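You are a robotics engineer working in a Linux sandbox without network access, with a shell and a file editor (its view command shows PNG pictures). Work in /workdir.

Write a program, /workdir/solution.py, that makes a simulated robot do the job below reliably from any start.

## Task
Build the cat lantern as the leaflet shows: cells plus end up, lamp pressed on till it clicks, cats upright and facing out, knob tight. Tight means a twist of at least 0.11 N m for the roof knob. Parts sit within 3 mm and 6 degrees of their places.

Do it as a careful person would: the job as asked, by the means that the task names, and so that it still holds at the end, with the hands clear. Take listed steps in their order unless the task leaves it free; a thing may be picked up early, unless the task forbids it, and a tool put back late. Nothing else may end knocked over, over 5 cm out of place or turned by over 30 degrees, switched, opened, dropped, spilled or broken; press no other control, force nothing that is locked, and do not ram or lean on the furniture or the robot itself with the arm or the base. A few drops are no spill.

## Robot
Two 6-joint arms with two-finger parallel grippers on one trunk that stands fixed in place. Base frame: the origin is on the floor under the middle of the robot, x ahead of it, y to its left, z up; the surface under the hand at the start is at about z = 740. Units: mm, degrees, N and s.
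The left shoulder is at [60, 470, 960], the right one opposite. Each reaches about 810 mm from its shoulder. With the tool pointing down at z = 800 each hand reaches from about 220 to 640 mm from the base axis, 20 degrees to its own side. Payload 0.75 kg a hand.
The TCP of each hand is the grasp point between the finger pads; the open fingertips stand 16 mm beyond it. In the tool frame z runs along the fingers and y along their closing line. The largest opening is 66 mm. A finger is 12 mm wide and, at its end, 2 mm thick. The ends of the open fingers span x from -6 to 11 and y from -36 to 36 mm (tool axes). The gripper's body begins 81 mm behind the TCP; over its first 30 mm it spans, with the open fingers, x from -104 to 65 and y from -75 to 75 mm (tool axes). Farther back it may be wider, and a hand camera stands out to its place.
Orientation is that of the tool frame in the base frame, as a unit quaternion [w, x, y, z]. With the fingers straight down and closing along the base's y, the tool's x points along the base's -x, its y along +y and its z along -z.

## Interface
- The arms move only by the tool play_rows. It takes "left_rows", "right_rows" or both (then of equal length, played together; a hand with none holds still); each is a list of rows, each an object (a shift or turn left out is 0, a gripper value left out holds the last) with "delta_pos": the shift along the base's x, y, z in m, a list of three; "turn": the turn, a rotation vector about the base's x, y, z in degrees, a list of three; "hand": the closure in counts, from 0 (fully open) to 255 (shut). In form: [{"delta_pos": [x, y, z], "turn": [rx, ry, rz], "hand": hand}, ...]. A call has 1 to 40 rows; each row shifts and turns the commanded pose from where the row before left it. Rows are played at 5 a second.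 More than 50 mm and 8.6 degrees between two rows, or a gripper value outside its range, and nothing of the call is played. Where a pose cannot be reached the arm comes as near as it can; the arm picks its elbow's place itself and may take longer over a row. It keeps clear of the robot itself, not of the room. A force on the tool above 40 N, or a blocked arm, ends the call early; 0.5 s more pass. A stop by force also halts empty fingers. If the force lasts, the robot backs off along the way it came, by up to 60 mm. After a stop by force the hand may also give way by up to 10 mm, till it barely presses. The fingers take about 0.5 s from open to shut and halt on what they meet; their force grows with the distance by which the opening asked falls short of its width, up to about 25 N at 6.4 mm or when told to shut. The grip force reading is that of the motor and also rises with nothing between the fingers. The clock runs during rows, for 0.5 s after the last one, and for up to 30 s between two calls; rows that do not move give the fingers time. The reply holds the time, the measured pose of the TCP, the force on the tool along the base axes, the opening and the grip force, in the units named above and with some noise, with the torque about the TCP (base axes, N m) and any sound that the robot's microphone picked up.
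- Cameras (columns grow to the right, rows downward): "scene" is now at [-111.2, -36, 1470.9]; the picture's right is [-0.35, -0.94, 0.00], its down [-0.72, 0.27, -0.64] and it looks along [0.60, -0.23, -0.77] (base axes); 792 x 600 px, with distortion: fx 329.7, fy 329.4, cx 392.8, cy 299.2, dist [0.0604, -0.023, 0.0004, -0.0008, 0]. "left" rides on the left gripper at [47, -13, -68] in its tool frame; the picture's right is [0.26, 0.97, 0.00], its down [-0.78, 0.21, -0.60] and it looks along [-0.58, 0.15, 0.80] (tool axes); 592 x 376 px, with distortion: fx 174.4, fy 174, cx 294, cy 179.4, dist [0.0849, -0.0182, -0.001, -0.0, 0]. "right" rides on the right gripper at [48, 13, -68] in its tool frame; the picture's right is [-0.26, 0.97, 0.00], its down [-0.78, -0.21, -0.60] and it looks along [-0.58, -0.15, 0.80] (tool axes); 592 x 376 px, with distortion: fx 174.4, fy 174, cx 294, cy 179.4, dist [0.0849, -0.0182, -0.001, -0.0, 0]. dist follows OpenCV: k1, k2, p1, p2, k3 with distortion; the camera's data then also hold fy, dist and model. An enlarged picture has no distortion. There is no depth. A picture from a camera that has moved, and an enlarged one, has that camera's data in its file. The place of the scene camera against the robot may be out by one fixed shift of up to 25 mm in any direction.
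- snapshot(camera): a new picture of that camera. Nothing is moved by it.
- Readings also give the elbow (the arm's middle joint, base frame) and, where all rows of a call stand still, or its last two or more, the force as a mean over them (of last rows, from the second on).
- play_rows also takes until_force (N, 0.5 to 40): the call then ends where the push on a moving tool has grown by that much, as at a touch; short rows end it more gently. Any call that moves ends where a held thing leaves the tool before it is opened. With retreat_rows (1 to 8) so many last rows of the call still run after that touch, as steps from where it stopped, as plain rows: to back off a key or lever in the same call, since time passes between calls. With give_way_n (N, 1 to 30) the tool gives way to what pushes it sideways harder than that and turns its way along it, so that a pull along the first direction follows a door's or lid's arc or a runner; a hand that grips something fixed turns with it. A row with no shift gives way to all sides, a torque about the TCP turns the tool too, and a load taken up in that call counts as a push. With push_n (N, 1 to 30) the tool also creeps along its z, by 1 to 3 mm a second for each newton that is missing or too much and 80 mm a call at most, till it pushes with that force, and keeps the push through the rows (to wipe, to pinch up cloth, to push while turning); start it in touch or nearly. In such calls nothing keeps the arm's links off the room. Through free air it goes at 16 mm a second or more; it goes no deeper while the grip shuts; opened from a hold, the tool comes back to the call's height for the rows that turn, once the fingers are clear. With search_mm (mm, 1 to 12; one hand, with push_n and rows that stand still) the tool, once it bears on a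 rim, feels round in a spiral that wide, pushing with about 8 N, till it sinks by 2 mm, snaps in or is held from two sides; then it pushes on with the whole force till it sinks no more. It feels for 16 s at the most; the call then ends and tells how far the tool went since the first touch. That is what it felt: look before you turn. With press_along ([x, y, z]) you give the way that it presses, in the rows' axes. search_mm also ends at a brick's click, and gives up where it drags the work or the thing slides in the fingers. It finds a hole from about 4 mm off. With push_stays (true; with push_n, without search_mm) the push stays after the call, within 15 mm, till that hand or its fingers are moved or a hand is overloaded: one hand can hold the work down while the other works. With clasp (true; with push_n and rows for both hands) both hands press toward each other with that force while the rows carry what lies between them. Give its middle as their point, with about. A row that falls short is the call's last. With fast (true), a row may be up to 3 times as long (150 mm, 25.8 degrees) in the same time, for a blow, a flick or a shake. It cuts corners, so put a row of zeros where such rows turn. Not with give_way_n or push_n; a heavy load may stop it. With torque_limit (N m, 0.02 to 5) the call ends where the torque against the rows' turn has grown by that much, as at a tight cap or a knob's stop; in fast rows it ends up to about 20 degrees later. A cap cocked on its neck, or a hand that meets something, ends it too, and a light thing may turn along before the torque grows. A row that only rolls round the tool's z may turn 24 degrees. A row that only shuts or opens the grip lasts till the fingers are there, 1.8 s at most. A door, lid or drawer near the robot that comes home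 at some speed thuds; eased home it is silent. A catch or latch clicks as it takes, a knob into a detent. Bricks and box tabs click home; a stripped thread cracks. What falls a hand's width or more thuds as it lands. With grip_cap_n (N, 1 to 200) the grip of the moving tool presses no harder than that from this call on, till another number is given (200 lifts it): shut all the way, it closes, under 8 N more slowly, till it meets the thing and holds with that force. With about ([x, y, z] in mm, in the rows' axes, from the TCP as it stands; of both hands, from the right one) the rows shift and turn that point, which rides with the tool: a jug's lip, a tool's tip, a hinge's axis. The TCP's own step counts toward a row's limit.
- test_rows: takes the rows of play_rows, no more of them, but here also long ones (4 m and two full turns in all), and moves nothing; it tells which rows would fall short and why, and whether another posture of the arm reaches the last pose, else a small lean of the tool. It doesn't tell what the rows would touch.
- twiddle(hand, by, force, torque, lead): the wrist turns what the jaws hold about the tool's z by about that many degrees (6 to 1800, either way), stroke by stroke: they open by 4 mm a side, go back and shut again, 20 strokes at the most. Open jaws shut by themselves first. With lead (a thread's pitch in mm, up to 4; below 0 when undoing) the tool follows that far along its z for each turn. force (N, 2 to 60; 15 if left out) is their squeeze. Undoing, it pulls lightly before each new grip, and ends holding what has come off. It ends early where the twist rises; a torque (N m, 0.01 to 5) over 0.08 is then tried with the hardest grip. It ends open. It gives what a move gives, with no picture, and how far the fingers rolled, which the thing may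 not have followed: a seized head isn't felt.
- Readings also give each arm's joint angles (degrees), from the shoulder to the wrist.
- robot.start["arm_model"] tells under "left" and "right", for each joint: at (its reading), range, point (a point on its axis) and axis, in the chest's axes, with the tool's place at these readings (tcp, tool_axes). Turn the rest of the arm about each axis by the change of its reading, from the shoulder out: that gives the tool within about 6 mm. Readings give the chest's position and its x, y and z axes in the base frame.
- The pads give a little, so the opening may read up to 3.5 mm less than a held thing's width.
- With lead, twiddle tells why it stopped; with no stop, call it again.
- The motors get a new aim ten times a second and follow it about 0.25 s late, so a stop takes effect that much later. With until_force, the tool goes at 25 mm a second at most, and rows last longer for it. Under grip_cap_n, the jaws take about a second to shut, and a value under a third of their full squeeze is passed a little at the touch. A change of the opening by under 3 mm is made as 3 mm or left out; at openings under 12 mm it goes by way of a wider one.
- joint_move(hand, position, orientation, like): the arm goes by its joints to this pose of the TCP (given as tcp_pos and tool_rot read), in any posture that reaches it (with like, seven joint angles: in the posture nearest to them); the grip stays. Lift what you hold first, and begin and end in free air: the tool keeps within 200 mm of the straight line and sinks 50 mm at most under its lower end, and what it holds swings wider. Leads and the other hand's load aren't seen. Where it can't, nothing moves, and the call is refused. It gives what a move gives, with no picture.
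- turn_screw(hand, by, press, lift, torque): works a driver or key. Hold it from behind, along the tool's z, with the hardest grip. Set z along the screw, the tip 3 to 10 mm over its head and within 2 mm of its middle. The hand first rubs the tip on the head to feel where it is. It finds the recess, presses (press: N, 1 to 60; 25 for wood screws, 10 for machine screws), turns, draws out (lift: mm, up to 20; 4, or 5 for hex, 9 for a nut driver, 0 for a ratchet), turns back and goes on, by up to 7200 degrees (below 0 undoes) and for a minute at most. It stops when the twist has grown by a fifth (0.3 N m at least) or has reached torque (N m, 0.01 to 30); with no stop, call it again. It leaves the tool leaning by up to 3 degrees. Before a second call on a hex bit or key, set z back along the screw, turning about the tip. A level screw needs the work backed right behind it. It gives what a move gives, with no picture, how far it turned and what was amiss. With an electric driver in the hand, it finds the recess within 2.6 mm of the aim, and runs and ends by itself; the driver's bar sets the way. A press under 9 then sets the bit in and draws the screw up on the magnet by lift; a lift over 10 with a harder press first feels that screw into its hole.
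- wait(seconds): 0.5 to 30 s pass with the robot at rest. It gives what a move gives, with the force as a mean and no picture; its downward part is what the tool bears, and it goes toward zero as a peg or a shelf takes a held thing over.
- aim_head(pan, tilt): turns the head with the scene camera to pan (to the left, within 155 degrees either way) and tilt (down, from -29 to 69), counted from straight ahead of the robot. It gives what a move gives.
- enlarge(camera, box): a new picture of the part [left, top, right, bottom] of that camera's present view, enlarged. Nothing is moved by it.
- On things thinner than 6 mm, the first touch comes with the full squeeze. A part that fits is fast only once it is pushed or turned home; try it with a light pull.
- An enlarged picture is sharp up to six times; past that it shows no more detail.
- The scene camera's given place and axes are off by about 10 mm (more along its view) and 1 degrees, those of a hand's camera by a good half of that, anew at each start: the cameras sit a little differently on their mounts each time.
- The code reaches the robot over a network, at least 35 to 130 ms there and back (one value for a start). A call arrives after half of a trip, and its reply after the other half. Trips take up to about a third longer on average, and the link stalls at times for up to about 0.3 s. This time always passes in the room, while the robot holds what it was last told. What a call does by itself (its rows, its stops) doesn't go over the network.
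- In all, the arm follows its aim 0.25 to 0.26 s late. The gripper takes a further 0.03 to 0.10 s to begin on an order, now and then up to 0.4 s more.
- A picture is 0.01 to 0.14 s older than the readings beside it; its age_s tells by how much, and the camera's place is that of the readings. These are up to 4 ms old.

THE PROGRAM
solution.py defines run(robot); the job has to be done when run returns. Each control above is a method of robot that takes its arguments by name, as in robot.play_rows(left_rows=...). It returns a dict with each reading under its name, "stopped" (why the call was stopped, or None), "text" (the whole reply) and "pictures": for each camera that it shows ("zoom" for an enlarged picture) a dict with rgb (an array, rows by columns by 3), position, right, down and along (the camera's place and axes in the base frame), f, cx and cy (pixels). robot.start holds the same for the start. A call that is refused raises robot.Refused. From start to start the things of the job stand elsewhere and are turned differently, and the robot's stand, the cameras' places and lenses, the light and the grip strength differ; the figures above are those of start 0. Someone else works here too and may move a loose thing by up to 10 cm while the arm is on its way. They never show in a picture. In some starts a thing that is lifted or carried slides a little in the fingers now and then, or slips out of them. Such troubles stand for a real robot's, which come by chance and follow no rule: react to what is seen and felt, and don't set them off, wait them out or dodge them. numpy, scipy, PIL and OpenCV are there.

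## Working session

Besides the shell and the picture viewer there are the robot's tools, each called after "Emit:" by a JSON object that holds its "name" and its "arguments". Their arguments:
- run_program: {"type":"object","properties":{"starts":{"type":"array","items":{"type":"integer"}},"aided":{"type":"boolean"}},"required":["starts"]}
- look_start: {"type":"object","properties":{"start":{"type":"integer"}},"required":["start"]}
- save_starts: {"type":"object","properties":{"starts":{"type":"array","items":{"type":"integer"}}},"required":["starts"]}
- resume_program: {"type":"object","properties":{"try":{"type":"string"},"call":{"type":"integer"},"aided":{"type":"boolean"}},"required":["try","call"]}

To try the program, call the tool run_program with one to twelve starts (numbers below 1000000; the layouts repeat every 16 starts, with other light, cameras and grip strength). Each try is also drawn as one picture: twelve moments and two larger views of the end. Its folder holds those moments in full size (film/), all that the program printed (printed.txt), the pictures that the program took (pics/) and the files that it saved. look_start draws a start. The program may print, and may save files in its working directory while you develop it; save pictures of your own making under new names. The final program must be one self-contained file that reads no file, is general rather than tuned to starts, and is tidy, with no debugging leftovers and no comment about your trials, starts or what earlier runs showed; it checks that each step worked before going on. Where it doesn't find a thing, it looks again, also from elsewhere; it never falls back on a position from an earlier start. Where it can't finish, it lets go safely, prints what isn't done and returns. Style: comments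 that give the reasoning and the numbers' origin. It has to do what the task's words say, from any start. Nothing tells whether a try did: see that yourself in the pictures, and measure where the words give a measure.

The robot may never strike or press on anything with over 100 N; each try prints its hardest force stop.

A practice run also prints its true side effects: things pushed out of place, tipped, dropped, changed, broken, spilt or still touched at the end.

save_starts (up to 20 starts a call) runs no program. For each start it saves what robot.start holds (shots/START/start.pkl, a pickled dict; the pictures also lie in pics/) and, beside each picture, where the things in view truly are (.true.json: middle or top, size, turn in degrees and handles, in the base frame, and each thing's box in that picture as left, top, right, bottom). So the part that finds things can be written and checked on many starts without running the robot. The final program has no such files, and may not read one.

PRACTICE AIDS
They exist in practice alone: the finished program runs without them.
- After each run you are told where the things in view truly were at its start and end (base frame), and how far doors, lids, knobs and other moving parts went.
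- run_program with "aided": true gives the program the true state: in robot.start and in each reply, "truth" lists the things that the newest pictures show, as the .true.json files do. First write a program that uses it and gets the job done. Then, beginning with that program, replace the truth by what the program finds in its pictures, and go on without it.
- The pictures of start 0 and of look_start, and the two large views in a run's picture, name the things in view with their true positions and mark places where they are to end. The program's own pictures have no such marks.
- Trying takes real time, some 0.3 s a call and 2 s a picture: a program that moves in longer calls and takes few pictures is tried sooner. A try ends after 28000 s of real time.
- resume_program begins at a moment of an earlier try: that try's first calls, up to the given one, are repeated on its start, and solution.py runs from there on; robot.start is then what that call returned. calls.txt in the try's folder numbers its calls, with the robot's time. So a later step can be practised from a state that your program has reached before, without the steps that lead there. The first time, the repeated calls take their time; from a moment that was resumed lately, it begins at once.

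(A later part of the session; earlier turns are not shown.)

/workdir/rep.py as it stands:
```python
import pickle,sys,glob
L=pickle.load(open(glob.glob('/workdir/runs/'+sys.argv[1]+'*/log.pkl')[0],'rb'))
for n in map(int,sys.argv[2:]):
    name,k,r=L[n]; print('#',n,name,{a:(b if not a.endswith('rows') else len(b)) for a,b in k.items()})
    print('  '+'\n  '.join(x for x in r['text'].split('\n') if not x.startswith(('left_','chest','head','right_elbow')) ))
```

```bash
cd /workdir && cat dev/p2.py; grep -n -E "STROKE|twist|gripped knob|SEATED knob|TROUBLE|measure knob" runs/019_start60/out.txt | sed -E 's/ +/ /g; s/\[ /[/g' | cut -c1-170 | head -150
```

```text
from all import *
K={k.name:k for k,_ in STEPS}
LEAF=[(176,-24,4),(184,100,6.6),(197,13,10.4),(194,36,4.7),(192,36,6.2),(197,39,-9.6),(159,-30,1.3),(176,96,-5.6),(196,106,-4.1),(167,4,2.4),(172,-20,1.3),(164,-26,-2.2),(191,16,7.8),(184,25,-1),(197,64,-6.4),(162,-12,-2.4)]
def bench(n):
    b=Bench(Fake(n)); o=origin(n); b.deck.T=at(*-o)
    for a in b.arms: a.stand=b.deck.T@a.shoulder; a.q=b.rest_joints(a); a.update()
    b.parts=kit_in_holders()+[Part(K[k],T) for k,T,r in pickle.load(open('lab%d.pkl'%n,'rb'))]
    if n==4: b.parts.append(Part(CELLS,at(124,335)))
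    if n==11: b.parts.append(Part(CELLS,at(134,320)))
    b.leaflet=Frame(at(*LEAF[n][:2],-13,LEAF[n][2]),shape=LEAFLET)
    return b
def tilt(G): return '%.0f@%.0f'%(angle_between(G[:3,2],-Z)*(-1 if G[2,0]>0.01 else 1),carry(G,PINCH)[2])
def sim(n,only=None):
    b=bench(n); t0=time.time(); out=[]; passes=0; relays=0
    for kind,seats in STEPS[:int(os.environ.get('N',8))]:
        seats=list(seats); line=[]
        ordered=in_order(b,kind,seats)
        while ordered:
            seat=ordered[0].seat; s=''
            for stage in range(4):
                astray=[p for p in b.parts if p.astray]
                ways=Ways(b,kind,seat,b.room(astray),parking(b,kind) if kind.stands else [])
                try: part,arm,G,w=choose(b,[ways]+ordered[1:])
                except Trouble as e:
                    s+='FAIL(%s)'%[round(float(c.min()),1) for c in ways.hoped[0].values()]; part=[p for p in b.parts if p.kind is kind and p.seat is None][0]; break
                s+=arm.side[0].upper()+tilt(G); pc=pick_efforts(arm,b.room([part]),part); i=np.abs(kind.turns@kind.grips[:,None]-G).sum((2,3)).argmin(); s+='(%.1f)'%pc.ravel()[i]
                part.attach(arm.tool); part.astray=True; again=False
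                for hop in range(3):
                    room=b.room(); c,ix=best_of(place_efforts(arm,room,kind,seat,G[None],np.array([w])))
                    r,st=best_of(ways.relay(arm,G[None],w))
                    m=ways.meeting(arm,G,w,int(hop==0)) if min(c,r)>PASSING else (np.inf,)
                    if m[0]<min(c,r): arm=b.other(arm); _,_,G,w=m; s+='[%.1f]>'%m[0]+arm.side[0].upper()+tilt(G); passes+=1
                    elif r<c: part.parent=None; part.T=ways.spots[st[0]]@kind.turns[st[2]]; s+=' v '; again=True; relays+=1; break
                    else: s+=' =%.1f e%d'%(c,arm.joints(shifted(seat,Z*kind.entry)@kind.turns[ix[1]]@G)[2])+('^%d'%kind.drops[ix[2]] if ix[2] else ''); break
                if not again: break
            line.append(s)
            part.parent=None; part.T=seat; part.seat=seat; part.astray=False; ordered.pop(0)
        out.append(kind.name[:4]+': '+', '.join(line))
    if kind is KNOBS:
        part.T=shifted(seat,Z*7); arm,G=best_stroke(b,part,-1); out[-1]+=' stroke %s %s %d'%(arm.side,tilt(G),8*len(stroke(arm,part.T[:3,3],part.T@G,-1)))
    print(n,'%.0fs'%(time.time()-t0),'passes',passes,'relays',relays,'\n   '+'\n   '.join([' | '.join(out[:3]),*out[3:5],' | '.join(out[5:])]),flush=True)
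if __name__=='__main__':
    for n in map(int,sys.argv[1:]): sim(n)
773:1152.6 #939 measure knob [(0.76, 72), (0.98, 193)] [0.26 0.28 0.11 0.13 -0.39 1.11]
775:1158.1 #942 gripped knob 25.60 [1.22 -0.31 0.43 0.08 0.1 0.15] [-5.4 -2.1 0.7]
779:1163.8 #947 measure knob [(0.7, 50), (0.87, 179)] [-0.12 -0. -0.46 -0.26 0.1 -0.11]
782:1166.7 #952 measure knob [(0.69, 49), (0.86, 181), (0.87, 210)] [-0.13 0.05 0.05 0.11 0.13 -0.34]
788:1172.8 #959 measure knob [(0.76, 49), (0.85, 178), (0.87, 228)] [-0.29 -0.2 0.07 -0.61 0.56 0.19]
792:1181.8 #962 STROKE right 56 [2.83 2.58 151.8 ] 0.02 [7.1 11.2 3.3] None
795:1185.8 #968 measure knob [(0.89, 89), (0.95, 173)] [-0.19 -0.4 -0.65 0.24 -0.14 0.47]
796:1185.8 #968 SEATED knob [0.66 0.32 6.85 0.23 -0.14 -0.05]
799:1192.5 #973 measure knob [(0.9, 91), (0.94, 203)] [-0.57 -0.28 0.49 -0.12 -0.02 -0.05]
802:1200.3 #977 gripped knob 25.90 [-0.4 -0.68 -0.06 0.09 -0.15 0.11] [5.4 5.1 -0.3]
803:1207.7 #978 STROKE right 120 [1.3 0.91 148.96] -0.02 [-0.5 0.1 0. ] None
806:1216.7 #985 measure knob [(0.91, 91), (0.96, 202)] [-1.19 -0.59 -0.63 -0.15 -0.04 -0.09]
810:1226.1 #990 gripped knob 25.90 [-0.14 0.15 0.17 -0.2 -0.08 0.05] [-3.4 -3. 0. ]
811:1232.7 #991 STROKE right 120 [0.99 0.59 148.15] 0.04 [1.2 2.6 0. ] None
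814:1242.0 #998 measure knob [(0.92, 91), (0.9, 203)] [-0.78 -0.39 -0.5 -0.2 0.04 -0. ]
816:1248.8 #1001 gripped knob 25.90 [0.36 -1.09 -1. 0.41 -0.46 0.08] [18.5 17.1 6. ]
817:1253.0 #1002 STROKE right 120 [0.78 0.42 147.34] 0.02 [-1.9 -2.9 -0.7] None
820:1262.4 #1009 measure knob [(0.95, 91), (0.95, 192)] [-0.5 -0.42 0.01 -0.04 -0.25 -0.12]
825:1273.1 #1015 gripped knob 25.90 [-1.09 0.85 0.32 0.08 -0.28 -0.33] [8.7 6.7 -0.2]
826:1281.4 #1016 STROKE right 144 [-0.41 -1.31 145.97] -0.03 [-2.3 -4. -0.7] None
829:1291.1 #1023 measure knob [(0.9, 91), (0.96, 202)] [0.5 1.54 0.8 -0.16 0.05 -0.06]
831:1297.6 #1026 gripped knob 25.90 [0.08 0.07 -1.06 -0.01 -0.16 -0.13] [-0.4 -1.4 0.3]
832:1304.6 #1027 STROKE right 120 [0.64 -0.02 146.95] -0.03 [0.2 0.1 0.1] None
835:1314.0 #1034 measure knob [(0.92, 91), (0.94, 193)] [-0.6 0.14 -0.6 -0.13 -0.05 0.03]
837:1320.7 #1037 gripped knob 25.90 [-1.87 -0.82 -1.92 -0.02 -0.29 -0.34] [-14.9 -12.4 0.4]
838:1329.4 #1038 STROKE right 144 [1.05 -0.18 149.19] -0.04 [-10.5 -15.9 -2.3] None
842:1339.9 #1045 measure knob [(0.91, 90), (0.92, 186)] [-0.77 0.27 -3.31 -0.15 -0.05 0.08]
844:1346.6 #1048 gripped knob 25.90 [0.94 -0.86 -0.75 0.11 -0.07 -0.01] [15.6 12.2 5.1]
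845:1351.4 #1049 STROKE right 144 [1.33 -0.09 145.9 ] 0.00 [-10.2 -16.8 -3.1] None
848:1361.8 #1056 measure knob [(0.93, 89), (0.94, 191)] [-0.66 0.8 -0.77 -0.08 -0.06 0.03]
853:1372.9 #1062 gripped knob 25.90 [-1.15 -0.29 -1.47 -0.07 -0.13 -0.07] [13.1 10.8 3.1]
854:1377.7 #1063 STROKE right 144 [0.64 0.45 148.46] 0.02 [-9.1 -16. -0.9] None
857:1388.1 #1070 measure knob [(0.96, 89), (0.92, 188)] [-0.47 -0.69 -3.5 -0.02 -0.03 -0.06]
859:1390.6 #1074 measure knob [(0.94, 89), (0.93, 192)] [-0.01 -0.07 0.06 -0.01 -0.02 -0.1 ]
863:1400.0 #1079 gripped knob 25.90 [0.05 1.11 0.54 -0.39 -0.06 -0.06] [10. 9.2 0. ]
864:1405.1 #1080 STROKE right 144 [0.04 -1.01 143.14] 0.06 [8.9 18. 4.8] None
867:1415.4 #1087 measure knob [(0.92, 89), (0.94, 191)] [-0.71 0.42 1.58 -0.14 -0.02 0.05]
873:1426.2 #1093 gripped knob 25.90 [0.85 2.17 -0.35 -0.37 -0.12 -0.25] [4. 3. -0.4]
874:1431.3 #1094 STROKE right 144 [-1.17 -2.27 144.91] -0.00 [-6.1 -9.1 -0.8] None
877:1441.4 #1101 measure knob [(0.94, 89), (0.94, 198)] [1.28 2.22 -0.94 -0.1 -0.03 -0.11]
879:1443.7 #1105 measure knob [(0.93, 89), (0.95, 203)] [-0.15 -0.04 0.08 0. -0.07 -0.1 ]
885:1455.7 #1112 gripped knob 25.90 [0.26 0.54 1.1 -0.07 0.11 0.04] [11.1 10.8 -0.6]
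886:1460.5 #1113 STROKE right 128 [-1.56 -1.02 143.21] 0.00 [-4.6 -6. 0.1] None
889:1470.3 #1120 measure knob [(0.91, 89), (0.91, 202)] [1.62 1.45 0.43 -0.14 -0.07 0.03]
892:1472.5 #1124 measure knob [(0.9, 89), (0.94, 200)] [-0.15 -0.14 0.08 0.08 -0.13 0.05]
895:1480.7 #1128 gripped knob 25.90 [-0.35 0.17 -0.8 0.01 -0.15 0.03] [3.2 2.8 -0.4]
896:1485.2 #1129 STROKE right 120 [-0.78 0.08 143.88] 0.02 [-3.1 -4.5 -0.2] None
899:1494.7 #1136 measure knob [(0.85, 89), (0.95, 205)] [0.57 0.36 -0.33 -0.09 -0.1 0.03]
902:1502.5 #1140 gripped knob 25.90 [1.06 0.82 1.73 -0.17 0.12 0.03] [6.6 6.5 1. ]
903:1507.3 #1141 STROKE right 128 [-2.2 -0.34 141.96] 0.07 [5.5 7.2 0. ] None
904:1509.3 #1143 twist 0.05
905:1510.1 #1144 twist 0.06
906:1510.8 #1145 twist 0.03
907:1511.6 #1146 twist 0.04
908:1512.3 #1147 twist 0.05
909:1513.1 #1148 twist 0.04
910:1513.8 #1149 twist 0.01
911:1514.6 #1150 twist 0.02
912:1515.4 #1151 twist 0.01
913:1516.1 #1152 twist 0.05
914:1516.9 #1153 twist 0.04
915:1517.6 #1154 twist 0.05
916:1518.4 #1155 twist 0.02
917:1519.1 #1156 twist 0.01
918:1519.9 #1157 twist 0.02
921:1530.9 #1164 measure knob [(0.96, 91), (0.79, 187)] [-0.89 2.25 -0.39 -3.19 -1.64 0.09]
923:1533.2 #1168 measure knob [(0.92, 93), (0.93, 189)] [0.21 -0.39 0.18 -1.32 -0.67 0.05]
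928:1544.5 #1174 gripped knob 25.90 [-0.42 -0.12 -1.17 0.23 -0.13 -0.09] [9.7 9.3 0.9]
929:1544.5 #1174 STROKE right 0 [-0.24 0.25 148.44] 0.01 [9.7 9.3 0.9] 0
932:1550.8 #1181 measure knob [(0.89, 91), (0.65, 190)] [0.38 1.56 -1.38 -2.18 -1.62 0.16]
934:1553.1 #1185 measure knob [(0.9, 92), (0.77, 190)] [0.09 -0.29 0.57 -1.15 -0.97 0.06]
939:1563.9 #1191 gripped knob 25.90 [0.6 0.73 -0.07 -0.17 0.04 -0.15] [-13.3 -11.9 -0.7]
940:1569.7 #1192 STROKE right 136 [-1.14 -1.27 150.2 ] -0.02 [-1. -1.2 -0.1] None
943:1579.1 #1199 measure knob [(0.84, 95), (0.78, 188)] [0.16 1.67 -2.11 0.19 3.15 -0.07]
946:1581.6 #1203 measure knob [(0.85, 95), (0.95, 188)] [-0.72 -0.11 0.12 -0.13 1.79 -0.01]
948:1584.0 #1207 measure knob [(0.91, 96), (0.97, 193)] [0.08 -0.1 -0.18 -0.29 0.55 -0.02]
952:1593.5 #1212 gripped knob 25.90 [-0.78 -0.18 -0.92 -0.08 0. -0.22] [-8. -6.9 -0.6]
953:1593.5 #1212 STROKE right 0 [-0.94 0.04 149.59] 0.01 [-8. -6.9 -0.6] 0
956:1600.1 #1219 measure knob [(0.77, 93), (0.71, 191)] [0.95 0.01 -1.23 0.36 2.37 -0.03]
962:1612.5 #1226 gripped knob 26.30 [-0.45 -0.43 -0.87 -0.19 -0.07 -0.18] [-13.4 -12.5 -0.3]
963:1612.5 #1226 STROKE right 0 [0.19 0.52 148.87] 0.01 [-13.4 -12.5 -0.3] 0
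967:1619.6 #1233 measure knob [(0.78, 93), (0.73, 192)] [-0.23 -0.58 -0.47 0.25 2.79 -0.04]
972:1631.0 #1239 gripped knob 26.30 [-0.74 -0.2 -1.58 -0.26 -0.06 -0.09] [-11.9 -10.5 -4.7]
973:1631.0 #1239 STROKE right 0 [0.14 0.09 149.6 ] -0.01 [-11.9 -10.5 -4.7] 0
976:1637.7 #1246 measure knob [(0.78, 93), (0.72, 192)] [1.25 0.22 -1.83 0.41 2.42 -0.11]
978:1640.0 #1250 measure knob [(0.84, 96), (0.92, 194)] [-0.68 -0.23 -0.15 -0.36 2.35 -0.05]
981:1642.3 #1254 measure knob [(0.89, 96), (0.92, 199)] [-0.38 -0.15 0.18 -0.34 0.62 -0.11]
983:1648.6 #1257 gripped knob 25.90 [2.02 -0.56 3.55 -0.15 0.06 0.15] [17.6 14.6 0.4]
984:1648.6 #1257 STROKE right 0 [0.83 -0.58 143.85] -0.02 [17.6 14.6 0.4] 0
988:1655.8 #1264 measure knob [(0.81, 94), (0.72, 195)] [0.59 0.83 4.31 0.26 2.86 0.04]
990:1658.3 #1268 measure knob [(0.9, 96), (0.94, 192)] [-0.73 -0.08 0.14 -0.32 2.08 -0.11]
994:1667.6 #1273 gripped knob 25.90 [1.19 -1.07 3.14 -0.08 -0.04 0.16] [17.8 14.6 1.5]
995:1667.6 #1273 STROKE right 0 [1.49 0.53 146.16] -0.00 [17.8 14.6 1.5] 0
999:1674.9 #1280 measure knob [(0.72, 92), (0.58, 194)] [0.85 -0.21 1.41 0.32 1.49 0.04]
1003:1684.1 #1285 gripped knob 26.60 [-0.5 0.23 -0.15 0. -0.08 0.03] [-10.2 -9.7 -1. ]
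1004:1684.1 #1285 STROKE right 0 [1.94 0.34 148.17] -0.00 [-10.2 -9.7 -1. ] 0
1007:1690.9 #1292 measure knob [(0.73, 93), (0.69, 200)] [-0.6 -0.25 0.02 0.22 2. 0.04]
1012:1701.6 #1298 gripped knob 26.30 [-1.43 -0.04 -3.86 0.18 -0.22 0.08] [4.3 4.3 1. ]
1013:1701.6 #1298 STROKE right 0 [1.86 0.49 152.49] -0.02 [4.3 4.3 1. ] 0
1016:1708.4 #1305 measure knob [(0.84, 94), (0.74, 198)] [-0.76 -0.22 -4.38 0.26 2.96 0.04]
1018:1710.8 #1309 measure knob [(0.86, 96), (0.91, 203)] [-0.77 -0.14 0.15 -0.41 2.27 0.01]
1022:1720.2 #1314 gripped knob 25.90 [-0.26 0.51 0.22 -0.08 -0.06 0.03] [-9.4 -8.4 1.3]
1023:1728.2 #1315 STROKE right 144 [0.87 -1.57 149.35] 0.01 [-2.4 -5.3 -0.2] None
1026:1738.9 #1322 measure knob [(0.93, 89), (0.92, 184)] [-0.5 1.62 -6.94 -0.19 -0.06 0.05]
1032:1750.2 #1328 gripped knob 25.90 [-1.8 0.94 -3.3 0.06 -0.14 -0.26] [-14.5 -13.6 0.4]
1033:1758.3 #1329 STROKE right 144 [0.32 -1.03 146.69] 0.04 [0.6 0. 0.2] None
1036:1768.3 #1336 measure knob [(0.93, 90), (0.95, 183)] [-0.83 0.88 -5.11 0.01 -0.09 0.05]
1038:1770.9 #1340 measure knob [(0.89, 91), (0.93, 189)] [0.29 0.23 -0.18 0.15 -0. 0.14]
1040:1777.5 #1343 gripped knob 25.90 [-0.67 0.4 0.27 -0.15 -0.04 -0.09] [5. 3.7 0.2]
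1041:1785.1 #1344 STROKE right 144 [-0.6 -0.74 142.17] 0.17 [-7.1 -13.5 0.7] None
1042:1787.1 #1346 twist 0.22
1043:1788.0 #1347 twist 0.06
1044:1788.8 #1348 twist 0.07
1045:1789.5 #1349 twist 0.08
1046:1790.3 #1350 twist 0.10
1047:1791.1 #1351 twist 0.04
1048:1791.8 #1352 twist 0.04
1049:1792.6 #1353 twist 0.05
1050:1793.3 #1354 twist 0.00
1051:1794.1 #1355 twist 0.09
1052:1795.0 #1356 twist 0.06
1053:1795.7 #1357 twist 0.06
1054:1796.5 #1358 twist 0.03
1055:1797.2 #1359 twist 0.07
1056:1798.1 #1360 twist 0.02
1059:1808.7 #1367 measure knob [(0.26, 91), (0.1, 204)] [-0.33 -1.03 -1.11 0.12 -0.13 0.02]
1061:1808.7 #1370 measure knob [(0.91, 89), (0.92, 200)] [-4.51 -1.34 -1.56 2.57 -4.56 -0.36]
1063:1812.3 #1374 measure knob [(0.88, 90), (0.95, 199)] [-0.17 -0.04 0.2 -0. 0.09 0.09]
1065:1819.2 #1377 gripped knob 25.90 [-0.57 -0.54 -0.53 0.03 -0.16 -0.07] [10.1 9.2 1.3]
1067:1821.5 #1378 STROKE right 104 [-1.39 -0.56 145.24] -0.00 [-3.6 -2.1 -0.4] stopped in row 5 (right hand): the torque grew by the amount asked; the commanded pose is n
1068:1823.0 #1380 twist -0.05
1069:1823.8 #1381 twist -0.03
1070:1824.5 #1382 twist 0.01
1071:1825.3 #1383 twist 0.02
1072:1826.1 #1384 twist 0.05
1073:1826.8 #1385 twist 0.06
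1074:1827.6 #1386 twist 0.08
1075:1828.3 #1387 twist 0.11
1076:1829.1 #1388 twist 0.11
1077:1829.8 #1389 twist 0.17
1078:1830.6 #1390 twist 0.19
1079:1831.3 #1391 twist 0.19
1080:1832.1 #1392 twist 0.18
1081:1832.8 #1393 twist 0.15
1082:1833.6 #1394 twist 0.15
1085:1841.8 #1401 measure knob [(0.22, 88), (0.16, 210)] [0.13 -0.58 0.77 0.35 0.08 -0. ]
1087:1841.8 #1404 measure knob [(0.88, 91), (0.94, 197)] [-3.95 3.72 -0.53 -0.37 -4.6 0.56]
1089:1845.4 #1408 measure knob [(0.88, 91), (0.95, 197)] [0.19 0.1 -0.22 0.11 -0.04 0.1 ]
1094:1856.4 #1414 gripped knob 25.90 [0.64 0.95 -0.18 -0.07 0.03 0.12] [-11.6 -11.2 -0.1]
1096:1857.9 #1415 STROKE right 104 [-1.69 -1.55 146.07] -0.00 [-10.9 -11.1 -0.1] stopped in row 3 (right hand): the torque grew by the amount asked; the commanded pose is
```

```bash
cd /workdir && for s in 49 54 53; do echo == $s; grep -E "STROKE|twist|gripped knob|SEATED knob|SEATED roof|TROUBLE" runs/019_start$s/out.txt | sed -E 's/ +/ /g; s/\[ /[/g' | cut -c1-220 | tail -36; done
```

```text
== 49
1421.5 #1057 STROKE right 320 [-0.91 2.2 144.41] 0.01 [18.2 13.6 4.3] None
1449.8 #1075 gripped knob 25.90 [0.21 -0.15 -0.22 0.08 0.09 -0.04] [-9.3 -6. -0.2]
1459.6 #1077 STROKE right 320 [-0.37 1.31 144.55] 0.02 [3.2 1.6 -0.1] None
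1484.5 #1091 gripped knob 25.90 [-0.84 0.11 -2.17 -0.14 -0.13 -0.11] [-2.4 -1.8 -0.8]
1499.0 #1093 STROKE right 320 [-1.11 0.51 142.86] 0.08 [8.7 4.8 0.3] None
1529.8 #1113 gripped knob 25.90 [-0.73 -0.05 2.29 0.04 -0.15 0.11] [-2.4 -2.1 0.2]
1536.1 #1114 STROKE right 320 [-0.72 1.85 140.92] -0.00 [-7.9 -7.1 -1.1] stopped in row 16 (right hand): the torque grew by the amount asked; the commanded pose is now the measured one
1538.1 #1116 twist 0.04
1538.8 #1117 twist 0.07
1539.6 #1118 twist 0.12
1540.3 #1119 twist 0.19
1541.1 #1120 twist 0.20
1541.8 #1121 twist 0.20
1542.6 #1122 twist 0.20
1543.3 #1123 twist 0.23
1544.1 #1124 twist 0.25
1544.8 #1125 twist 0.24
1545.6 #1126 twist 0.26
1546.3 #1127 twist 0.23
1547.1 #1128 twist 0.20
1547.9 #1129 twist 0.24
1548.7 #1130 twist 0.21
1567.3 #1142 gripped knob 25.90 [0.05 -0.34 0.14 -0.31 0.14 -0.2 ] [6.5 4.8 0.8]
1568.4 #1143 STROKE right 320 [-0.91 0.12 141.43] 0.02 [-4.4 -2.2 -0.3] stopped in row 3 (right hand): the torque grew by the amount asked; the commanded pose is now the measured one
1570.4 #1145 twist 0.02
1571.2 #1146 twist 0.03
1571.9 #1147 twist 0.10
1572.7 #1148 twist 0.11
1573.4 #1149 twist 0.11
1574.2 #1150 twist 0.09
1574.9 #1151 twist 0.15
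1575.6 #1152 twist 0.06
1576.4 #1153 twist 0.16
1577.1 #1154 twist 0.26
1577.9 #1155 twist 0.32
1581.4 #1161 SEATED knob [-0.73 -0.43 0.36 -0.36 -0.02 -1.05]
== 54
1530.6 #1055 twist 0.04
1531.4 #1056 twist 0.04
1532.2 #1057 twist 0.03
1533.0 #1058 twist -0.00
1533.8 #1059 twist 0.05
1534.7 #1060 twist 0.03
1535.5 #1061 twist 0.08
1562.8 #1078 gripped knob 26.10 [-0.1 -0.07 -0.46 -0.03 0.08 -0.06] [8.8 6. 1.3]
1570.4 #1079 STROKE right 320 [-0.39 1.28 141.69] -0.04 [-11.7 -8.8 -0.1] stopped in row 20 (right hand): the torque grew by the amount asked; the commanded pose is now the measured one
1572.0 #1081 twist -0.01
1572.8 #1082 twist 0.06
1573.6 #1083 twist 0.11
1574.4 #1084 twist 0.16
1575.2 #1085 twist 0.17
1576.1 #1086 twist 0.16
1576.9 #1087 twist 0.18
1577.7 #1088 twist 0.18
1578.5 #1089 twist 0.23
1579.3 #1090 twist 0.23
1580.1 #1091 twist 0.19
1580.9 #1092 twist 0.24
1581.7 #1093 twist 0.26
1582.6 #1094 twist 0.22
1583.4 #1095 twist 0.23
1603.7 #1107 gripped knob 25.90 [-0.81 -0.21 -0.43 -0.11 -0.08 -0.12] [0. -1.4 0.6]
1605.4 #1108 STROKE right 320 [-1.42 0.54 141.34] -0.01 [-3.5 -1.5 0.5] stopped in row 4 (right hand): the torque grew by the amount asked; the commanded pose is now the measured one
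1607.0 #1110 twist 0.03
1607.8 #1111 twist 0.11
1608.7 #1112 twist 0.14
1609.5 #1113 twist 0.23
1610.4 #1114 twist 0.24
1611.2 #1115 twist 0.25
1612.0 #1116 twist 0.24
1612.8 #1117 twist 0.21
1613.6 #1118 twist 0.29
1617.2 #1124 SEATED knob [-0.48 -0.03 0.13 0.18 0.24 0.01]
== 53
1135.3 #828 gripped knob 25.90 [-0.75 -0.12 -0.42 0.11 0.11 0.06] [-1.2 -0.8 -0.3]
1147.4 #830 STROKE right 312 [-1.28 1.35 145.99] 0.01 [1.7 1.9 0. ] None
1171.5 #845 gripped knob 25.90 [-0.79 -0.86 -0.38 0.03 0. 0.34] [1.9 1. -0.4]
1184.8 #847 STROKE right 312 [-1.7 1.21 144.37] 0.06 [5.8 4.8 1.3] None
1209.1 #862 gripped knob 25.90 [0.01 -0.86 -1. 0.09 0.03 0.23] [6.4 5.4 1.1]
1224.0 #864 STROKE right 312 [-2.73 1.86 143.51] 0.04 [1.1 0.8 0.6] None
1248.7 #879 gripped knob 25.90 [0.03 -0.65 -0.86 0.18 0.29 0.35] [1.2 0.6 1.1]
1263.5 #881 STROKE right 312 [-2.27 0.66 141.79] 0.02 [5.2 3.7 0.6] None
1265.7 #883 twist 0.07
1266.5 #884 twist 0.06
1267.3 #885 twist 0.01
1268.2 #886 twist 0.01
1269.0 #887 twist 0.04
1269.8 #888 twist 0.02
1270.7 #889 twist 0.06
1271.5 #890 twist -0.01
1272.3 #891 twist 0.02
1273.1 #892 twist 0.05
1274.0 #893 twist 0.08
1274.8 #894 twist 0.05
1275.6 #895 twist 0.08
1276.4 #896 twist 0.02
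1277.2 #897 twist 0.10
1300.8 #909 gripped knob 25.90 [-0.87 0.53 -0.46 0.01 0.07 0.06] [0. 0.3 0.5]
1306.9 #910 STROKE right 312 [-1.05 -1.02 141.74] 0.03 [4.4 5.4 0.4] stopped in row 17 (right hand): the torque grew by the amount asked; the commanded pose is now the measured one
1309.1 #912 twist 0.10
1309.9 #913 twist -0.05
1310.7 #914 twist 0.10
1311.6 #915 twist 0.03
1312.5 #916 twist 0.16
1313.3 #917 twist 0.19
1314.2 #918 twist 0.16
1315.0 #919 twist 0.26
1315.8 #920 twist 0.24
1316.7 #921 twist 0.31
1320.1 #927 SEATED knob [0.08 0.1 0.06 0.36 -0.22 0.17]
```

```bash
cd /workdir && for s in 50 63; do echo == $s; grep -E "STROKE|twist|SEATED knob|SEATED roof|TROUBLE" runs/019_start$s/out.txt | sed -E 's/ +/ /g; s/\[ /[/g' | cut -c1-120 | awk '/twist/{printf "%s ",$4; next}{print "\n"$0}' | grep -v '^$' | tail -60; done; python rep.py 019_start60 1378 | cut -c1-600
```

```text
== 50
1162.2 #884 SEATED roof [0.49 0.26 -0.2 -0.03 0.04 -0.6 ]
1199.2 #912 STROKE right 64 [2.45 3.73 153.64] 0.04 [-14.2 -15.9 -4.6] None
1202.7 #918 SEATED knob [1.34 0.03 6.02 -0.11 0.09 -0.6 ]
1224.3 #928 STROKE right 136 [0.33 0.25 147.52] 0.02 [11.8 15.5 2.7] None
1247.8 #939 STROKE right 136 [-1.28 -0.91 144.91] -0.00 [4.5 4.6 -1.9] None
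1277.4 #957 STROKE right 136 [0.85 0.37 146.97] 0.04 [12.5 14.6 5.4] None
1300.6 #968 STROKE right 136 [-0.37 0.08 144.68] -0.02 [-3.3 -3.5 -0.7] None
1324.1 #983 STROKE right 136 [1.01 0.86 145.94] 0.01 [9.9 11.8 1.6] None
1348.7 #996 STROKE right 136 [2.89 0.72 145.16] 0.05 [14. 17.5 5.2] None
1372.7 #1009 STROKE right 136 [1.28 -0.36 144.87] -0.02 [5.8 6. 1.1] None
1394.1 #1020 STROKE right 136 [0.73 -0.15 144.64] -0.01 [-7.5 -8.6 -5.4] None
1420.0 #1032 STROKE right 136 [0.69 -0.59 142.42] 0.02 [13.2 14.2 4.3] None
0.03 0.04 0.03 0.01 -0.01 -0.02 0.04 0.05 0.02 0.01 0.02 0.04 0.02 0.09 0.01 
1449.0 #1058 STROKE right 0 [0.99 -0.07 148.62] -0.01 [-4.8 -3.6 -0.2] 0
1469.7 #1070 STROKE right 120 [1.68 -0.69 146.94] 0.02 [14.9 17. 6.3] None
1494.5 #1084 STROKE right 128 [0.13 1. 147.28] -0.04 [4. 4.5 0.6] None
1518.6 #1099 STROKE right 136 [2.42 0.24 149.21] 0.00 [6.3 9.4 1. ] None
1543.2 #1113 STROKE right 120 [0.41 0.84 150.3 ] 0.02 [-10.3 -12.3 -2.8] None
1568.1 #1128 STROKE right 128 [1.05 1.45 148.44] -0.00 [3.9 6.5 0.3] None
1592.2 #1142 STROKE right 120 [0.62 1.68 148.16] 0.01 [3.9 4.3 1. ] None
1615.5 #1157 STROKE right 120 [-0.77 -0.21 146.74] -0.02 [3.2 3.5 0.2] None
1638.7 #1169 STROKE right 136 [-1.38 0.59 142.69] 0.09 [-4.4 -3.5 -1.7] None
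1662.4 #1180 STROKE right 136 [-0.55 -0.52 141.85] 0.15 [-1.7 -2.6 -0.4] None
0.20 -0.00 0.04 0.02 -0.00 -0.02 0.03 0.01 0.01 0.04 0.01 0.02 0.02 0.06 0.01 
1703.0 #1212 STROKE right 128 [-2.29 0.3 140.82] 0.13 [3.8 5.7 0.4] None
0.21 0.23 0.04 0.06 -0.01 0.03 -0.02 0.06 0.01 -0.02 0.02 0.01 -0.00 0.00 -0.01 
1741.8 #1245 STROKE right 120 [-2.71 -0.09 145.77] -0.02 [-8. -9.7 -2.5] None
1764.2 #1262 STROKE right 0 [-2.46 0.17 147.63] -0.01 [14.2 11.7 2.4] 0
1786.8 #1281 STROKE right 0 [-2.2 -0.12 151.75] -0.03 [3.5 3.1 0.2] 0
1807.5 #1299 STROKE right 0 [-2.47 -0.47 145.81] -0.00 [0.8 0.9 -0.8] 0
1821.1 #1310 STROKE right 0 [-2.75 -0.71 143.78] 0.00 [-8.8 -7. -5.8] 0
1837.8 #1325 STROKE right 0 [-2.88 -0.86 146.3 ] -0.00 [12.1 9.4 -0.2] 0
1854.3 #1340 STROKE right 0 [-2.52 -0.5 146.8 ] 0.06 [-0.8 -2. 1.3] 0
1874.4 #1357 STROKE right 0 [-2.99 -0.89 147.08] 0.04 [6.3 4.9 -0.2] 0
1891.2 #1372 STROKE right 0 [-2.33 -0.3 146.87] 0.00 [21.4 17. 5. ] 0
1906.0 #1386 STROKE right 0 [-1.74 -0.09 147.19] 0.01 [4.6 3.6 0.6] 0
1921.1 #1400 STROKE right 0 [-2.1 -0.24 147.49] 0.03 [3.6 2.5 0.6] 0
1940.9 #1417 STROKE right 0 [-1.79 0.37 152.83] -0.01 [17.3 14.1 9.6] 0
1961.8 #1429 STROKE right 136 [-3.15 -0.19 148.58] 0.13 [-3.5 -3.4 -0.4] None
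1987.5 #1448 STROKE right 136 [-2.41 -0.63 141.26] 0.02 [-15.2 -12.7 -3. ] stopped in row 3 (right hand): the torque gre
-0.00 0.03 0.14 0.28 
1994.8 #1459 SEATED knob [-0.06 0.51 -0.01 0.71 -0.34 -0.84]
== 63
1076.7 #789 SEATED roof [-0.3 0.37 0.15 -0.03 0.11 0.7 ]
1115.2 #818 STROKE right 64 [0.43 0.73 148.81] 0.01 [-0.9 -2.9 -2.2] None
1118.9 #824 SEATED knob [0.15 -0.16 6.99 0.15 0.12 0.71]
1139.5 #833 STROKE right 120 [0.29 -0.76 149.34] 0.03 [-8.7 -12.6 -3.6] None
1165.0 #846 STROKE right 120 [0.89 -0.99 148.83] 0.04 [-9.6 -13.9 -1.4] None
1185.3 #857 STROKE right 128 [-1.54 -2.27 149.35] 0.05 [-9.4 -13.3 -5.2] None
1214.1 #874 STROKE right 128 [0.32 -1.03 147.86] 0.04 [9.7 13.7 1.9] None
1235.2 #885 STROKE right 120 [-0.01 -1.71 150.79] 0.04 [6.1 9.6 0.7] None
1261.6 #898 STROKE right 128 [0.04 -0.52 144.28] -0.05 [-4.1 -4.8 0.2] None
1284.4 #910 STROKE right 128 [1.03 -0.03 147.72] -0.00 [4.4 6.1 0.3] None
1307.4 #921 STROKE right 128 [-0.2 -1.4 147.79] 0.02 [-2. -2. 0.9] None
1328.5 #932 STROKE right 128 [-0.57 -1.5 144.93] 0.03 [6.4 9.4 0.6] None
1352.6 #945 STROKE right 128 [0.3 -0.06 145.58] -0.00 [-4.6 -5.4 -1. ] None
1380.5 #959 STROKE right 128 [0.06 -0.81 145.39] -0.04 [12. 16.6 1.8] None
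1404.0 #971 STROKE right 128 [-0.02 -0.77 143.99] 0.03 [8.2 12.6 3.2] None
1427.2 #983 STROKE right 128 [-1.55 -2.04 144.16] 0.02 [8.6 12.9 1.1] None
1447.8 #998 STROKE right 0 [-0.45 -0.43 143. ] -0.01 [4.2 3.7 0.4] 0
1469.9 #1011 STROKE right 128 [-0.63 -0.65 143.03] -0.03 [-2.5 -2.6 -1.7] None
1492.8 #1022 STROKE right 128 [-2.01 -1.41 145.66] -0.01 [-10. -14.5 -6.2] None
1519.5 #1037 STROKE right 128 [-0.1 -0.54 145.66] 0.07 [-10.4 -14.6 -3.1] None
1544.8 #1052 STROKE right 128 [-2.26 -0.94 138.44] 0.11 [-0.3 -0.2 0.2] None
0.15 0.06 0.01 0.00 0.00 0.02 0.03 0.04 0.04 -0.01 0.02 0.05 0.02 0.08 0.04 
1581.8 #1088 STROKE right 0 [1.41 0.88 147.58] -0.04 [10.9 11.7 2.1] 0
1607.5 #1110 STROKE right 0 [1.61 1.34 147.81] -0.02 [-0.6 -1.8 -0.7] 0
1624.5 #1122 STROKE right 144 [-0.31 1.62 147.75] 0.09 [-12.5 -11.9 -0.5] stopped in row 6 (right hand): the torque grew
-0.00 -0.02 -0.01 0.03 0.09 0.19 0.08 0.19 0.14 0.14 0.18 0.15 0.21 0.14 0.12 
1662.6 #1153 STROKE right 128 [0.22 0.47 140.81] 0.08 [13. 20.3 4. ] None
0.20 0.22 -0.00 0.03 0.03 0.02 0.00 0.02 0.02 0.03 0.04 0.01 0.00 -0.00 0.04 
1703.6 #1187 STROKE right 120 [-1.58 -3.62 148.64] 0.00 [-7.3 -12.1 -4.2] None
1729.7 #1204 STROKE right 128 [-0.72 -1.79 147.08] 0.07 [-6. -8.7 -0.3] None
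1755.0 #1220 STROKE right 136 [-0.26 0.32 147.53] -0.01 [11. 16.3 3.5] None
1786.5 #1241 STROKE right 120 [-2.39 -1.97 143.95] 0.15 [1.4 2.1 0. ] None
1806.9 #1256 STROKE right 136 [-1.89 -1.47 142.87] 0.05 [-14.3 -14.9 -0.5] stopped in row 4 (right hand): the torque gre
0.08 0.04 0.17 0.22 0.32 
1815.9 #1268 SEATED knob [-0.35 -0.27 0.02 0.29 -0.08 0.99]
# 1378 play_rows {'right_rows': 16, 'torque_limit': 0.1}
  t: 1821.5
  right_tcp_pos: [435.4, -28.8, 926.2]
  right_tool_rot: [0.147, -0.615, 0.774, 0.045]
  right_ft_force: [-3.6, -2.1, -0.4]
  right_torque: [0.19, -0.27, -0.04]
  right_gripper_width: 25.9
  right_finger_force: 9.8
  right_joint angles: [48.9, 35.8, 0.0, 64.2, 2.2, 62.6, -28.8]
  right joints allow a turn about the tool's z of: [200.0, -140.0]
  stopped in row 5 (right hand): the torque grew by the amount asked; the commanded pose is now the measured one
```

```bash
cd /workdir && ls runs/019_start49 | grep -v '^o[0-9]'; tail -5 runs/019_start49/calls.txt; cat runs/019_start49/printed.txt | tail; ls runs/016* | head -30; python rep.py 019_start49 1116 1117 | cut -c1-300
```

```text
calls.txt
film
film.png
log.pkl
out.txt
pics
printed.txt
solution.py
states.pkl
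1158 1581.4 s enlarge
1159 1581.7 s enlarge
1160 1582.0 s enlarge
1161 1582.0 s enlarge
1162 1588.7 s play_rows
The lantern is built.
1588.7 #1162 END real 3702 cpu 225
calls.txt
film.png
log.pkl
o0006_1.jpg
o0006_2.jpg
o0016_3.jpg
o0016_4.jpg
o0022_5.jpg
o0022_6.jpg
o0022_7.jpg
o0029_8.jpg
o0029_9.jpg
o0035_10.jpg
o0035_11.jpg
o0040_12.jpg
o0040_13.jpg
o0050_14.jpg
o0050_15.jpg
o0062_16.jpg
o0062_17.jpg
o0071_18.jpg
o0071_19.jpg
o0081_20.jpg
o0081_21.jpg
o0092_22.jpg
o0092_23.jpg
o0101_24.jpg
o0101_25.jpg
o0111_26.jpg
o0111_27.jpg
# 1116 play_rows {'right_rows': 1}
  t: 1538.1
  right_tcp_pos: [490.0, -126.7, 921.8]
  right_tool_rot: [0.003, -0.625, 0.78, 0.031]
  right_ft_force: [-0.2, -0.3, 0.8]
  right_torque: [-0.16, 0.03, 0.05]
  right_gripper_width: 25.6
  right_finger_force: 31.4
  right_joint angles: [37.3, 43.6, 0.0, 49.4, 3.6, 86.9, -40.4]
  right joints allow a turn about the tool's z of: [210.0, -130.0]
  stops so far: 1, the hardest at 40 N
# 1117 play_rows {'right_rows': 1}
  t: 1538.8
  right_tcp_pos: [490.7, -126.4, 921.5]
  right_tool_rot: [0.004, -0.619, 0.785, 0.031]
  right_ft_force: [10.1, 6.8, 4.8]
  right_torque: [-0.15, 0.55, 0.1]
  right_gripper_width: 25.6
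  right_finger_force: 31.2
  right_joint angles: [37.3, 43.6, 0.0, 49.4, 3.6, 86.7, -39.4]
  right joints allow a turn about the tool's z of: [210.0, -130.0]
  stops so far: 1, the hardest at 40 N
```

```bash
cd /workdir && cat rep.py; cat dev/x5.py | head -80; sed -E 's/ +/ /g; s/\[ /[/g' runs/016*/out.txt | cut -c1-170 | tail -90
```

```text
import pickle,sys,glob
L=pickle.load(open(glob.glob('/workdir/runs/'+sys.argv[1]+'*/log.pkl')[0],'rb'))
for n in map(int,sys.argv[2:]):
    name,k,r=L[n]; print('#',n,name,{a:(b if not a.endswith('rows') else len(b)) for a,b in k.items()})
    print('  '+'\n  '.join(x for x in r['text'].split('\n') if not x.startswith(('left_','chest','head','right_elbow')) ))
def run(robot):
    arms=[Arm(robot,'right'),Arm(robot,'left')]
    def jm(a,q,**k):
        T=a.shoulder@chain(q)[0]; t0=_STATE['t']
        try: r=robot.joint_move(hand=a.side,position=T[:3,3].tolist(),orientation=np.roll(Rotation.from_matrix(T[:3,:3]).as_quat(),1).tolist(),**k)
        except robot.Refused as e: dbg('REFUSED',e); return None
        a.read(r); a.sent=chain(q)[0]; a.dt=r['t']-t0; return r
    rec=[]
    a=arms[1]
    for q in (np.array([-40,45,25,5,85,10.]),joints_for(pose((330,-250,60),pointing(-40,35,40)))):
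        jm(a,q); dbg('posture',q,a.tool.T[:3,3],a.dt)
        S=np.array([1,-1,1,1,1,1]); d=0
        for n,s in ((12,.15),(24,-.15)):
            for k in range(n):
                d+=s; jm(a,q+d*S); dbg(' stair %.2f'%d,a.q-q-d*S,a.dt,a.force); rec.append((q+d*S,a.q))
        for k in range(4):
            for d in (2,0): jm(a,q+d*S); dbg(' ab %.2f'%d,a.q-q-d*S,a.dt,a.force)
    a=arms[0]
    for z in [900,830,800]+list(range(790,750,-3)):
        q=joints_for(inv(a.shoulder)@pose((330,-400,z),pointing(0,0)))
        r=jm(a,q); dbg('down',z,(a.shoulder@chain(a.q)[0])[:3,3],a.force,a.dt,r and r['stopped'])
        if a.force[2]>12: break
    jm(a,joints_for(inv(a.shoulder)@pose((330,-400,830),pointing(0,0)))); dbg('up',(a.shoulder@chain(a.q)[0])[:3,3],a.force,a.dt)
1120.9 #86 roll 280 went 279.3 lag 1.02 tz -0.018 [-1.11 -0.11 173.81] [-4.7 -5. 0.4] 25.50 32.70 None []
1125.2 #88 roll -280 went -279.6 lag 0.31 tz -0.006 [0.4 0.84 173.04] [6.2 6. 0.8] 38.60 0.10 None []
1125.2 #90 tool right 0.75 235 [-0.65 -0.21 -0.01 -0.05 0.07 0.05]
1125.2 #92 measure knob [(0.9, 199), (0.8, 113)] [-0.22 0. -0.98 -0.11 0.31 -0.15]
1125.2 #92 KNOB [-0.93 0.08 143.28]
1127.9 #93 centred [0.43 -0.52 0.8 0.14 0.12 -0.36]
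1139.7 #95 roll 280 went 279.0 lag 1.32 tz -0.040 [-0.75 0.71 172.72] [-3.2 -1.4 0.5] 25.50 32.80 None []
1143.8 #97 roll -280 went -279.0 lag 0.14 tz 0.017 [-0.05 1. 171.56] [5.4 4.6 -0.8] 38.60 0.10 None []
1143.8 #99 tool right 0.77 231 [-0.15 -0.09 0.01 0.06 0. -0.03]
1143.8 #101 measure knob [(0.95, 194), (0.74, 113)] [0.19 -0.18 -1.02 -0.14 -0.14 0.53]
1143.8 #101 KNOB [-1.19 0.01 142.26]
1147.7 #103 centred [-0.18 -0.19 0.65 0.15 -0.01 -0.42]
1160.3 #105 roll 280 went 279.0 lag 1.45 tz -0.078 [-0.4 0.6 171.36] [5.6 5.4 0.1] 25.50 32.80 None []
1164.5 #107 roll -280 went -279.2 lag 0.39 tz -0.048 [-0.08 0.73 170.48] [8.6 7.4 0.4] 38.60 0.10 None []
1164.5 #109 tool right 0.75 236 [-0.06 -0.17 -0.18 -0.09 0.09 0.07]
1164.5 #111 measure knob [(0.93, 198), (0.81, 113)] [0.18 0.21 -0.86 0.17 0.21 -0.48]
1164.5 #111 KNOB [-1.12 -0.24 141.39]
1167.0 #112 centred [-0.4 -0.34 0.24 0.2 -0.01 -0.52]
1177.2 #114 reply play_rows stopped in row 29 (right hand): the torque grew by the amount asked; the commanded pose is now the measured one []
1177.2 #114 roll 280 went 221.2 lag -0.07 tz -0.007 [-0.29 -0.1 172.57] [4.3 4.8 1.5] 25.50 33.00 stopped in row 29 (right hand): the torque grew by the amount asked; the
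1178.8 #115 [-0.18, 0.14, -0.01]
1182.4 #117 roll -221.04 went -221.3 lag 0.06 tz -0.041 [-0.36 0.13 168.98] [5.8 5.1 -2. ] 37.50 0.10 None []
1182.4 #119 tool right 0.70 230 [-0.71 -0.19 -0.39 -0.07 0.06 0.09]
1182.4 #121 measure knob [(0.93, 194), (0.76, 113)] [-0.02 0.22 -0.63 -0.16 0.18 0.27]
1182.4 #121 KNOB [-0.93 -0.34 140.76]
1186.0 #123 roll 2 went 1.7 lag 0.70 tz 0.014 [-0.91 -0.42 167.54] [7.1 6.8 1.1] 37.50 0.00 None []
1186.8 #124 roll 2 went 1.8 lag 0.90 tz -0.020 [-0.93 -0.43 167.54] [4.8 4.8 -0.4] 37.50 0.00 None []
1187.6 #125 roll 2 went 2.2 lag 0.70 tz -0.011 [-1.02 -0.52 167.54] [5.1 4.6 -0.8] 37.50 0.10 None []
1189.6 #126 cap 4 26.30 5.60
1190.4 #127 roll 1 went 0.6 lag 1.01 tz -0.065 [-1.11 -0.69 167.55] [3.5 3.2 0.4] 26.30 5.50 None []
1191.1 #128 roll 1 went 1.0 lag 1.00 tz -0.094 [-1.11 -0.61 167.54] [2.2 2.6 0.8] 26.30 5.80 None []
1191.9 #129 roll 1 went 1.0 lag 0.96 tz -0.063 [-1.1 -0.61 167.64] [4. 3.6 1. ] 26.30 5.90 None []
1192.7 #130 roll 1 went 1.0 lag 0.98 tz -0.093 [-1.1 -0.6 167.74] [3. 3.2 1.5] 26.30 5.80 None []
1193.5 #131 roll 1 went 0.9 lag 1.08 tz -0.125 [-1.1 -0.61 167.74] [4.3 2.8 0.7] 26.30 6.20 None []
1194.3 #132 roll 1 went 0.9 lag 1.20 tz -0.114 [-1.11 -0.6 167.73] [3.2 2.9 0.5] 26.30 6.40 None []
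1195.1 #133 roll 1 went 0.8 lag 1.37 tz -0.085 [-1.12 -0.54 167.64] [8.9 7.4 3.1] 26.30 5.50 None []
1195.8 #134 roll 1 went 1.3 lag 1.10 tz -0.097 [-1.34 -0.74 167.63] [-0.4 0.3 -0.2] 26.30 6.00 None []
1197.2 #135 roll 8 went 7.8 lag 1.26 tz -0.113 [-1.23 -0.64 167.65] [3.7 2.4 -0.1] 26.30 5.90 None []
1198.6 #136 roll 8 went 8.2 lag 1.09 tz -0.082 [-1.43 -0.44 167.65] [2.7 3. -0.4] 26.30 5.60 None []
1200.0 #137 roll 8 went 7.8 lag 1.28 tz -0.099 [-1.63 -0.24 167.74] [-1. -1.8 0.2] 26.30 5.90 None []
1201.4 #138 roll 8 went 8.3 lag 0.99 tz -0.064 [-1.53 -0.15 167.84] [-1.9 -1.5 1. ] 26.30 6.10 None []
1202.3 #139 opened
1204.3 #140 cap 8 26.00 8.00
1205.1 #141 roll 1 went 0.7 lag 0.46 tz -0.035 [-1.93 -1.34 168.33] [-0.3 0.9 -0.7] 26.00 8.80 None []
1205.9 #142 roll 1 went 0.8 lag 0.67 tz -0.093 [-1.84 -1.35 168.42] [-0.2 -0.3 -0.6] 26.00 8.20 None []
1206.7 #143 roll 1 went 0.6 lag 1.08 tz -0.143 [-1.84 -1.35 168.42] [0.1 -0.1 -0.3] 26.00 7.90 None []
1207.5 #144 roll 1 went 0.9 lag 1.18 tz -0.101 [-1.85 -1.25 168.42] [0.2 0.6 0.2] 26.00 8.50 None []
1208.3 #145 roll 1 went 1.1 lag 1.11 tz -0.139 [-1.76 -1.25 168.51] [-2.7 -3.1 -0.1] 26.00 8.60 None []
1209.0 #146 roll 1 went 1.1 lag 1.06 tz -0.170 [-1.85 -1.04 168.52] [-0.1 -0.2 -0.2] 26.00 7.90 None []
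1209.8 #147 roll 1 went 0.9 lag 1.20 tz -0.161 [-1.86 -1.04 168.52] [-0.6 -0.8 -0.4] 26.00 7.70 None []
1210.6 #148 roll 1 went 0.9 lag 1.30 tz -0.125 [-1.56 -0.66 168.52] [3.5 2.8 1.6] 26.00 7.90 None []
1212.2 #149 roll 8 went 8.6 lag 0.70 tz -0.080 [-1.35 -0.55 168.42] [2.2 1.4 -1. ] 26.30 8.30 None []
1213.6 #150 roll 8 went 7.5 lag 1.20 tz -0.125 [-1.15 -0.46 168.4 ] [6.3 5.9 3.5] 26.30 8.00 None []
1215.0 #151 roll 8 went 8.3 lag 0.87 tz -0.097 [-1.42 -0.56 168.4 ] [3.6 3.9 1.9] 26.30 9.00 None []
1216.4 #152 roll 8 went 8.1 lag 0.78 tz -0.097 [-1.23 -0.39 168.28] [5.7 5.1 3.1] 26.30 8.50 None []
1217.4 #153 opened
1219.2 #154 cap 14 26.00 12.10
1219.9 #155 roll 1 went 0.7 lag 0.28 tz -0.037 [-2.14 -1.17 168.4 ] [-2.2 -1. -0.6] 26.00 13.10 None []
1220.7 #156 roll 1 went 0.9 lag 0.38 tz -0.066 [-2.04 -1.16 168.4 ] [-2. -1.7 0.6] 26.00 12.70 None []
1221.5 #157 roll 1 went 0.4 lag 0.98 tz -0.138 [-1.84 -1.06 168.51] [1.1 0.9 1.2] 26.00 12.60 None []
1222.3 #158 roll 1 went 0.4 lag 1.58 tz -0.229 [-1.85 -1.07 168.5 ] [1. -0.7 0.2] 26.00 12.80 None []
1223.1 #159 roll 1 went 1.1 lag 1.49 tz -0.247 [-1.85 -1.07 168.51] [-1.3 -0.1 0.3] 26.00 12.10 None []
1223.8 #160 roll 1 went 0.9 lag 1.57 tz -0.227 [-1.84 -1.07 168.51] [1.2 0.4 0.1] 26.00 12.00 None []
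1224.6 #161 roll 1 went 1.0 lag 1.58 tz -0.188 [-1.74 -1.06 168.49] [-0.2 -0.6 0.2] 26.00 13.00 None []
1225.4 #162 roll 1 went 0.9 lag 1.70 tz -0.228 [-1.73 -1.05 168.5 ] [0. -1.4 0.5] 26.00 12.70 None []
1226.8 #163 roll 8 went 8.6 lag 1.09 tz -0.125 [-1.86 -0.86 168.49] [2.7 1.5 1.6] 25.80 11.70 None []
1228.2 #164 roll 8 went 7.6 lag 1.47 tz -0.175 [-1.75 -0.86 168.59] [-2. -1.8 -0.7] 26.00 12.20 None []
1229.6 #165 roll 8 went 8.1 lag 1.39 tz -0.184 [-2.06 -1.25 168.61] [-0.4 -0.8 -0.3] 26.00 12.20 None []
1231.0 #166 roll 8 went 8.2 lag 1.17 tz -0.183 [-1.96 -1.15 168.61] [-1.4 -1. 0.2] 26.00 12.20 None []
1231.9 #167 opened
1233.3 #168 cap 200 25.50 33.00
1234.1 #169 roll 1 went 0.8 lag 0.10 tz -0.037 [-1.38 -1.65 168.92] [-1.9 -2.1 -0.6] 25.50 33.60 None []
1234.9 #170 roll 1 went 0.6 lag 0.49 tz -0.049 [-1.29 -1.56 168.93] [-1.9 -1.7 -0.7] 25.50 33.10 None []
1235.7 #171 roll 1 went 0.7 lag 0.79 tz -0.148 [-1.19 -1.67 168.92] [-2.5 -3. -0.1] 25.50 33.00 None []
1236.5 #172 roll 1 went 0.3 lag 1.47 tz -0.293 [-1.39 -1.68 169.03] [-5.8 -6.2 0.3] 25.50 33.10 None []
1237.2 #173 roll 1 went 0.5 lag 1.97 tz -0.308 [-1.5 -1.48 169.02] [1.3 0.4 0.4] 25.50 32.80 None []
1238.0 #174 roll 1 went 0.5 lag 2.51 tz -0.416 [-1.7 -1.3 169.01] [0.4 -1.1 0.7] 25.50 33.10 None []
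1238.9 #175 roll 1 went 0.4 lag 3.11 tz -0.524 [-2.38 -1.64 169.2 ] [-4.4 -6. 0. ] 25.50 33.00 None []
1239.7 #176 roll 1 went 0.8 lag 3.29 tz -0.631 [-2.57 -1.46 169.3 ] [-7.8 -8.7 0.5] 25.50 33.10 None []
1241.3 #177 roll 8 went 9.4 lag 1.86 tz -0.346 [-2.7 -0.86 169.42] [-3.8 -3.9 0.4] 25.50 33.60 None []
1242.7 #178 roll 8 went 7.0 lag 2.89 tz -0.526 [-2.97 -0.84 169.39] [-4.2 -4.9 0.6] 25.50 32.70 None []
1244.0 #179 roll 8 went 8.6 lag 2.31 tz -0.431 [-2.98 -0.35 169.5 ] [-7.9 -7. 0.6] 25.50 33.00 None []
1245.4 #180 roll 8 went 7.9 lag 2.39 tz -0.464 [-3.49 -0.46 169.72] [-3.6 -4.5 -0.3] 25.50 33.30 None []
1246.4 #181 opened
1247.2 #182 roll 2 went 1.9 lag -0.15 tz -0.055 [-3.19 -0.37 169.82] [-3.6 -2.3 -0.9] 38.60 0.20 None []
1247.2 #184 tool right 0.67 175 [0.18 -0. 0.62 0.01 -0.13 0.08]
1247.2 #186 measure knob [(0.94, 194), (0.81, 52)] [-0.35 0.42 -0.63 0.32 0.39 -0.33]
1247.2 #186 KNOB [-0.4 -0.25 140.12]
1251.4 #187 travel right 1 [-5.7 -29.96 116.7 1. 83.31 -5.73]
1255.2 #188 END real 1009 cpu 15
```

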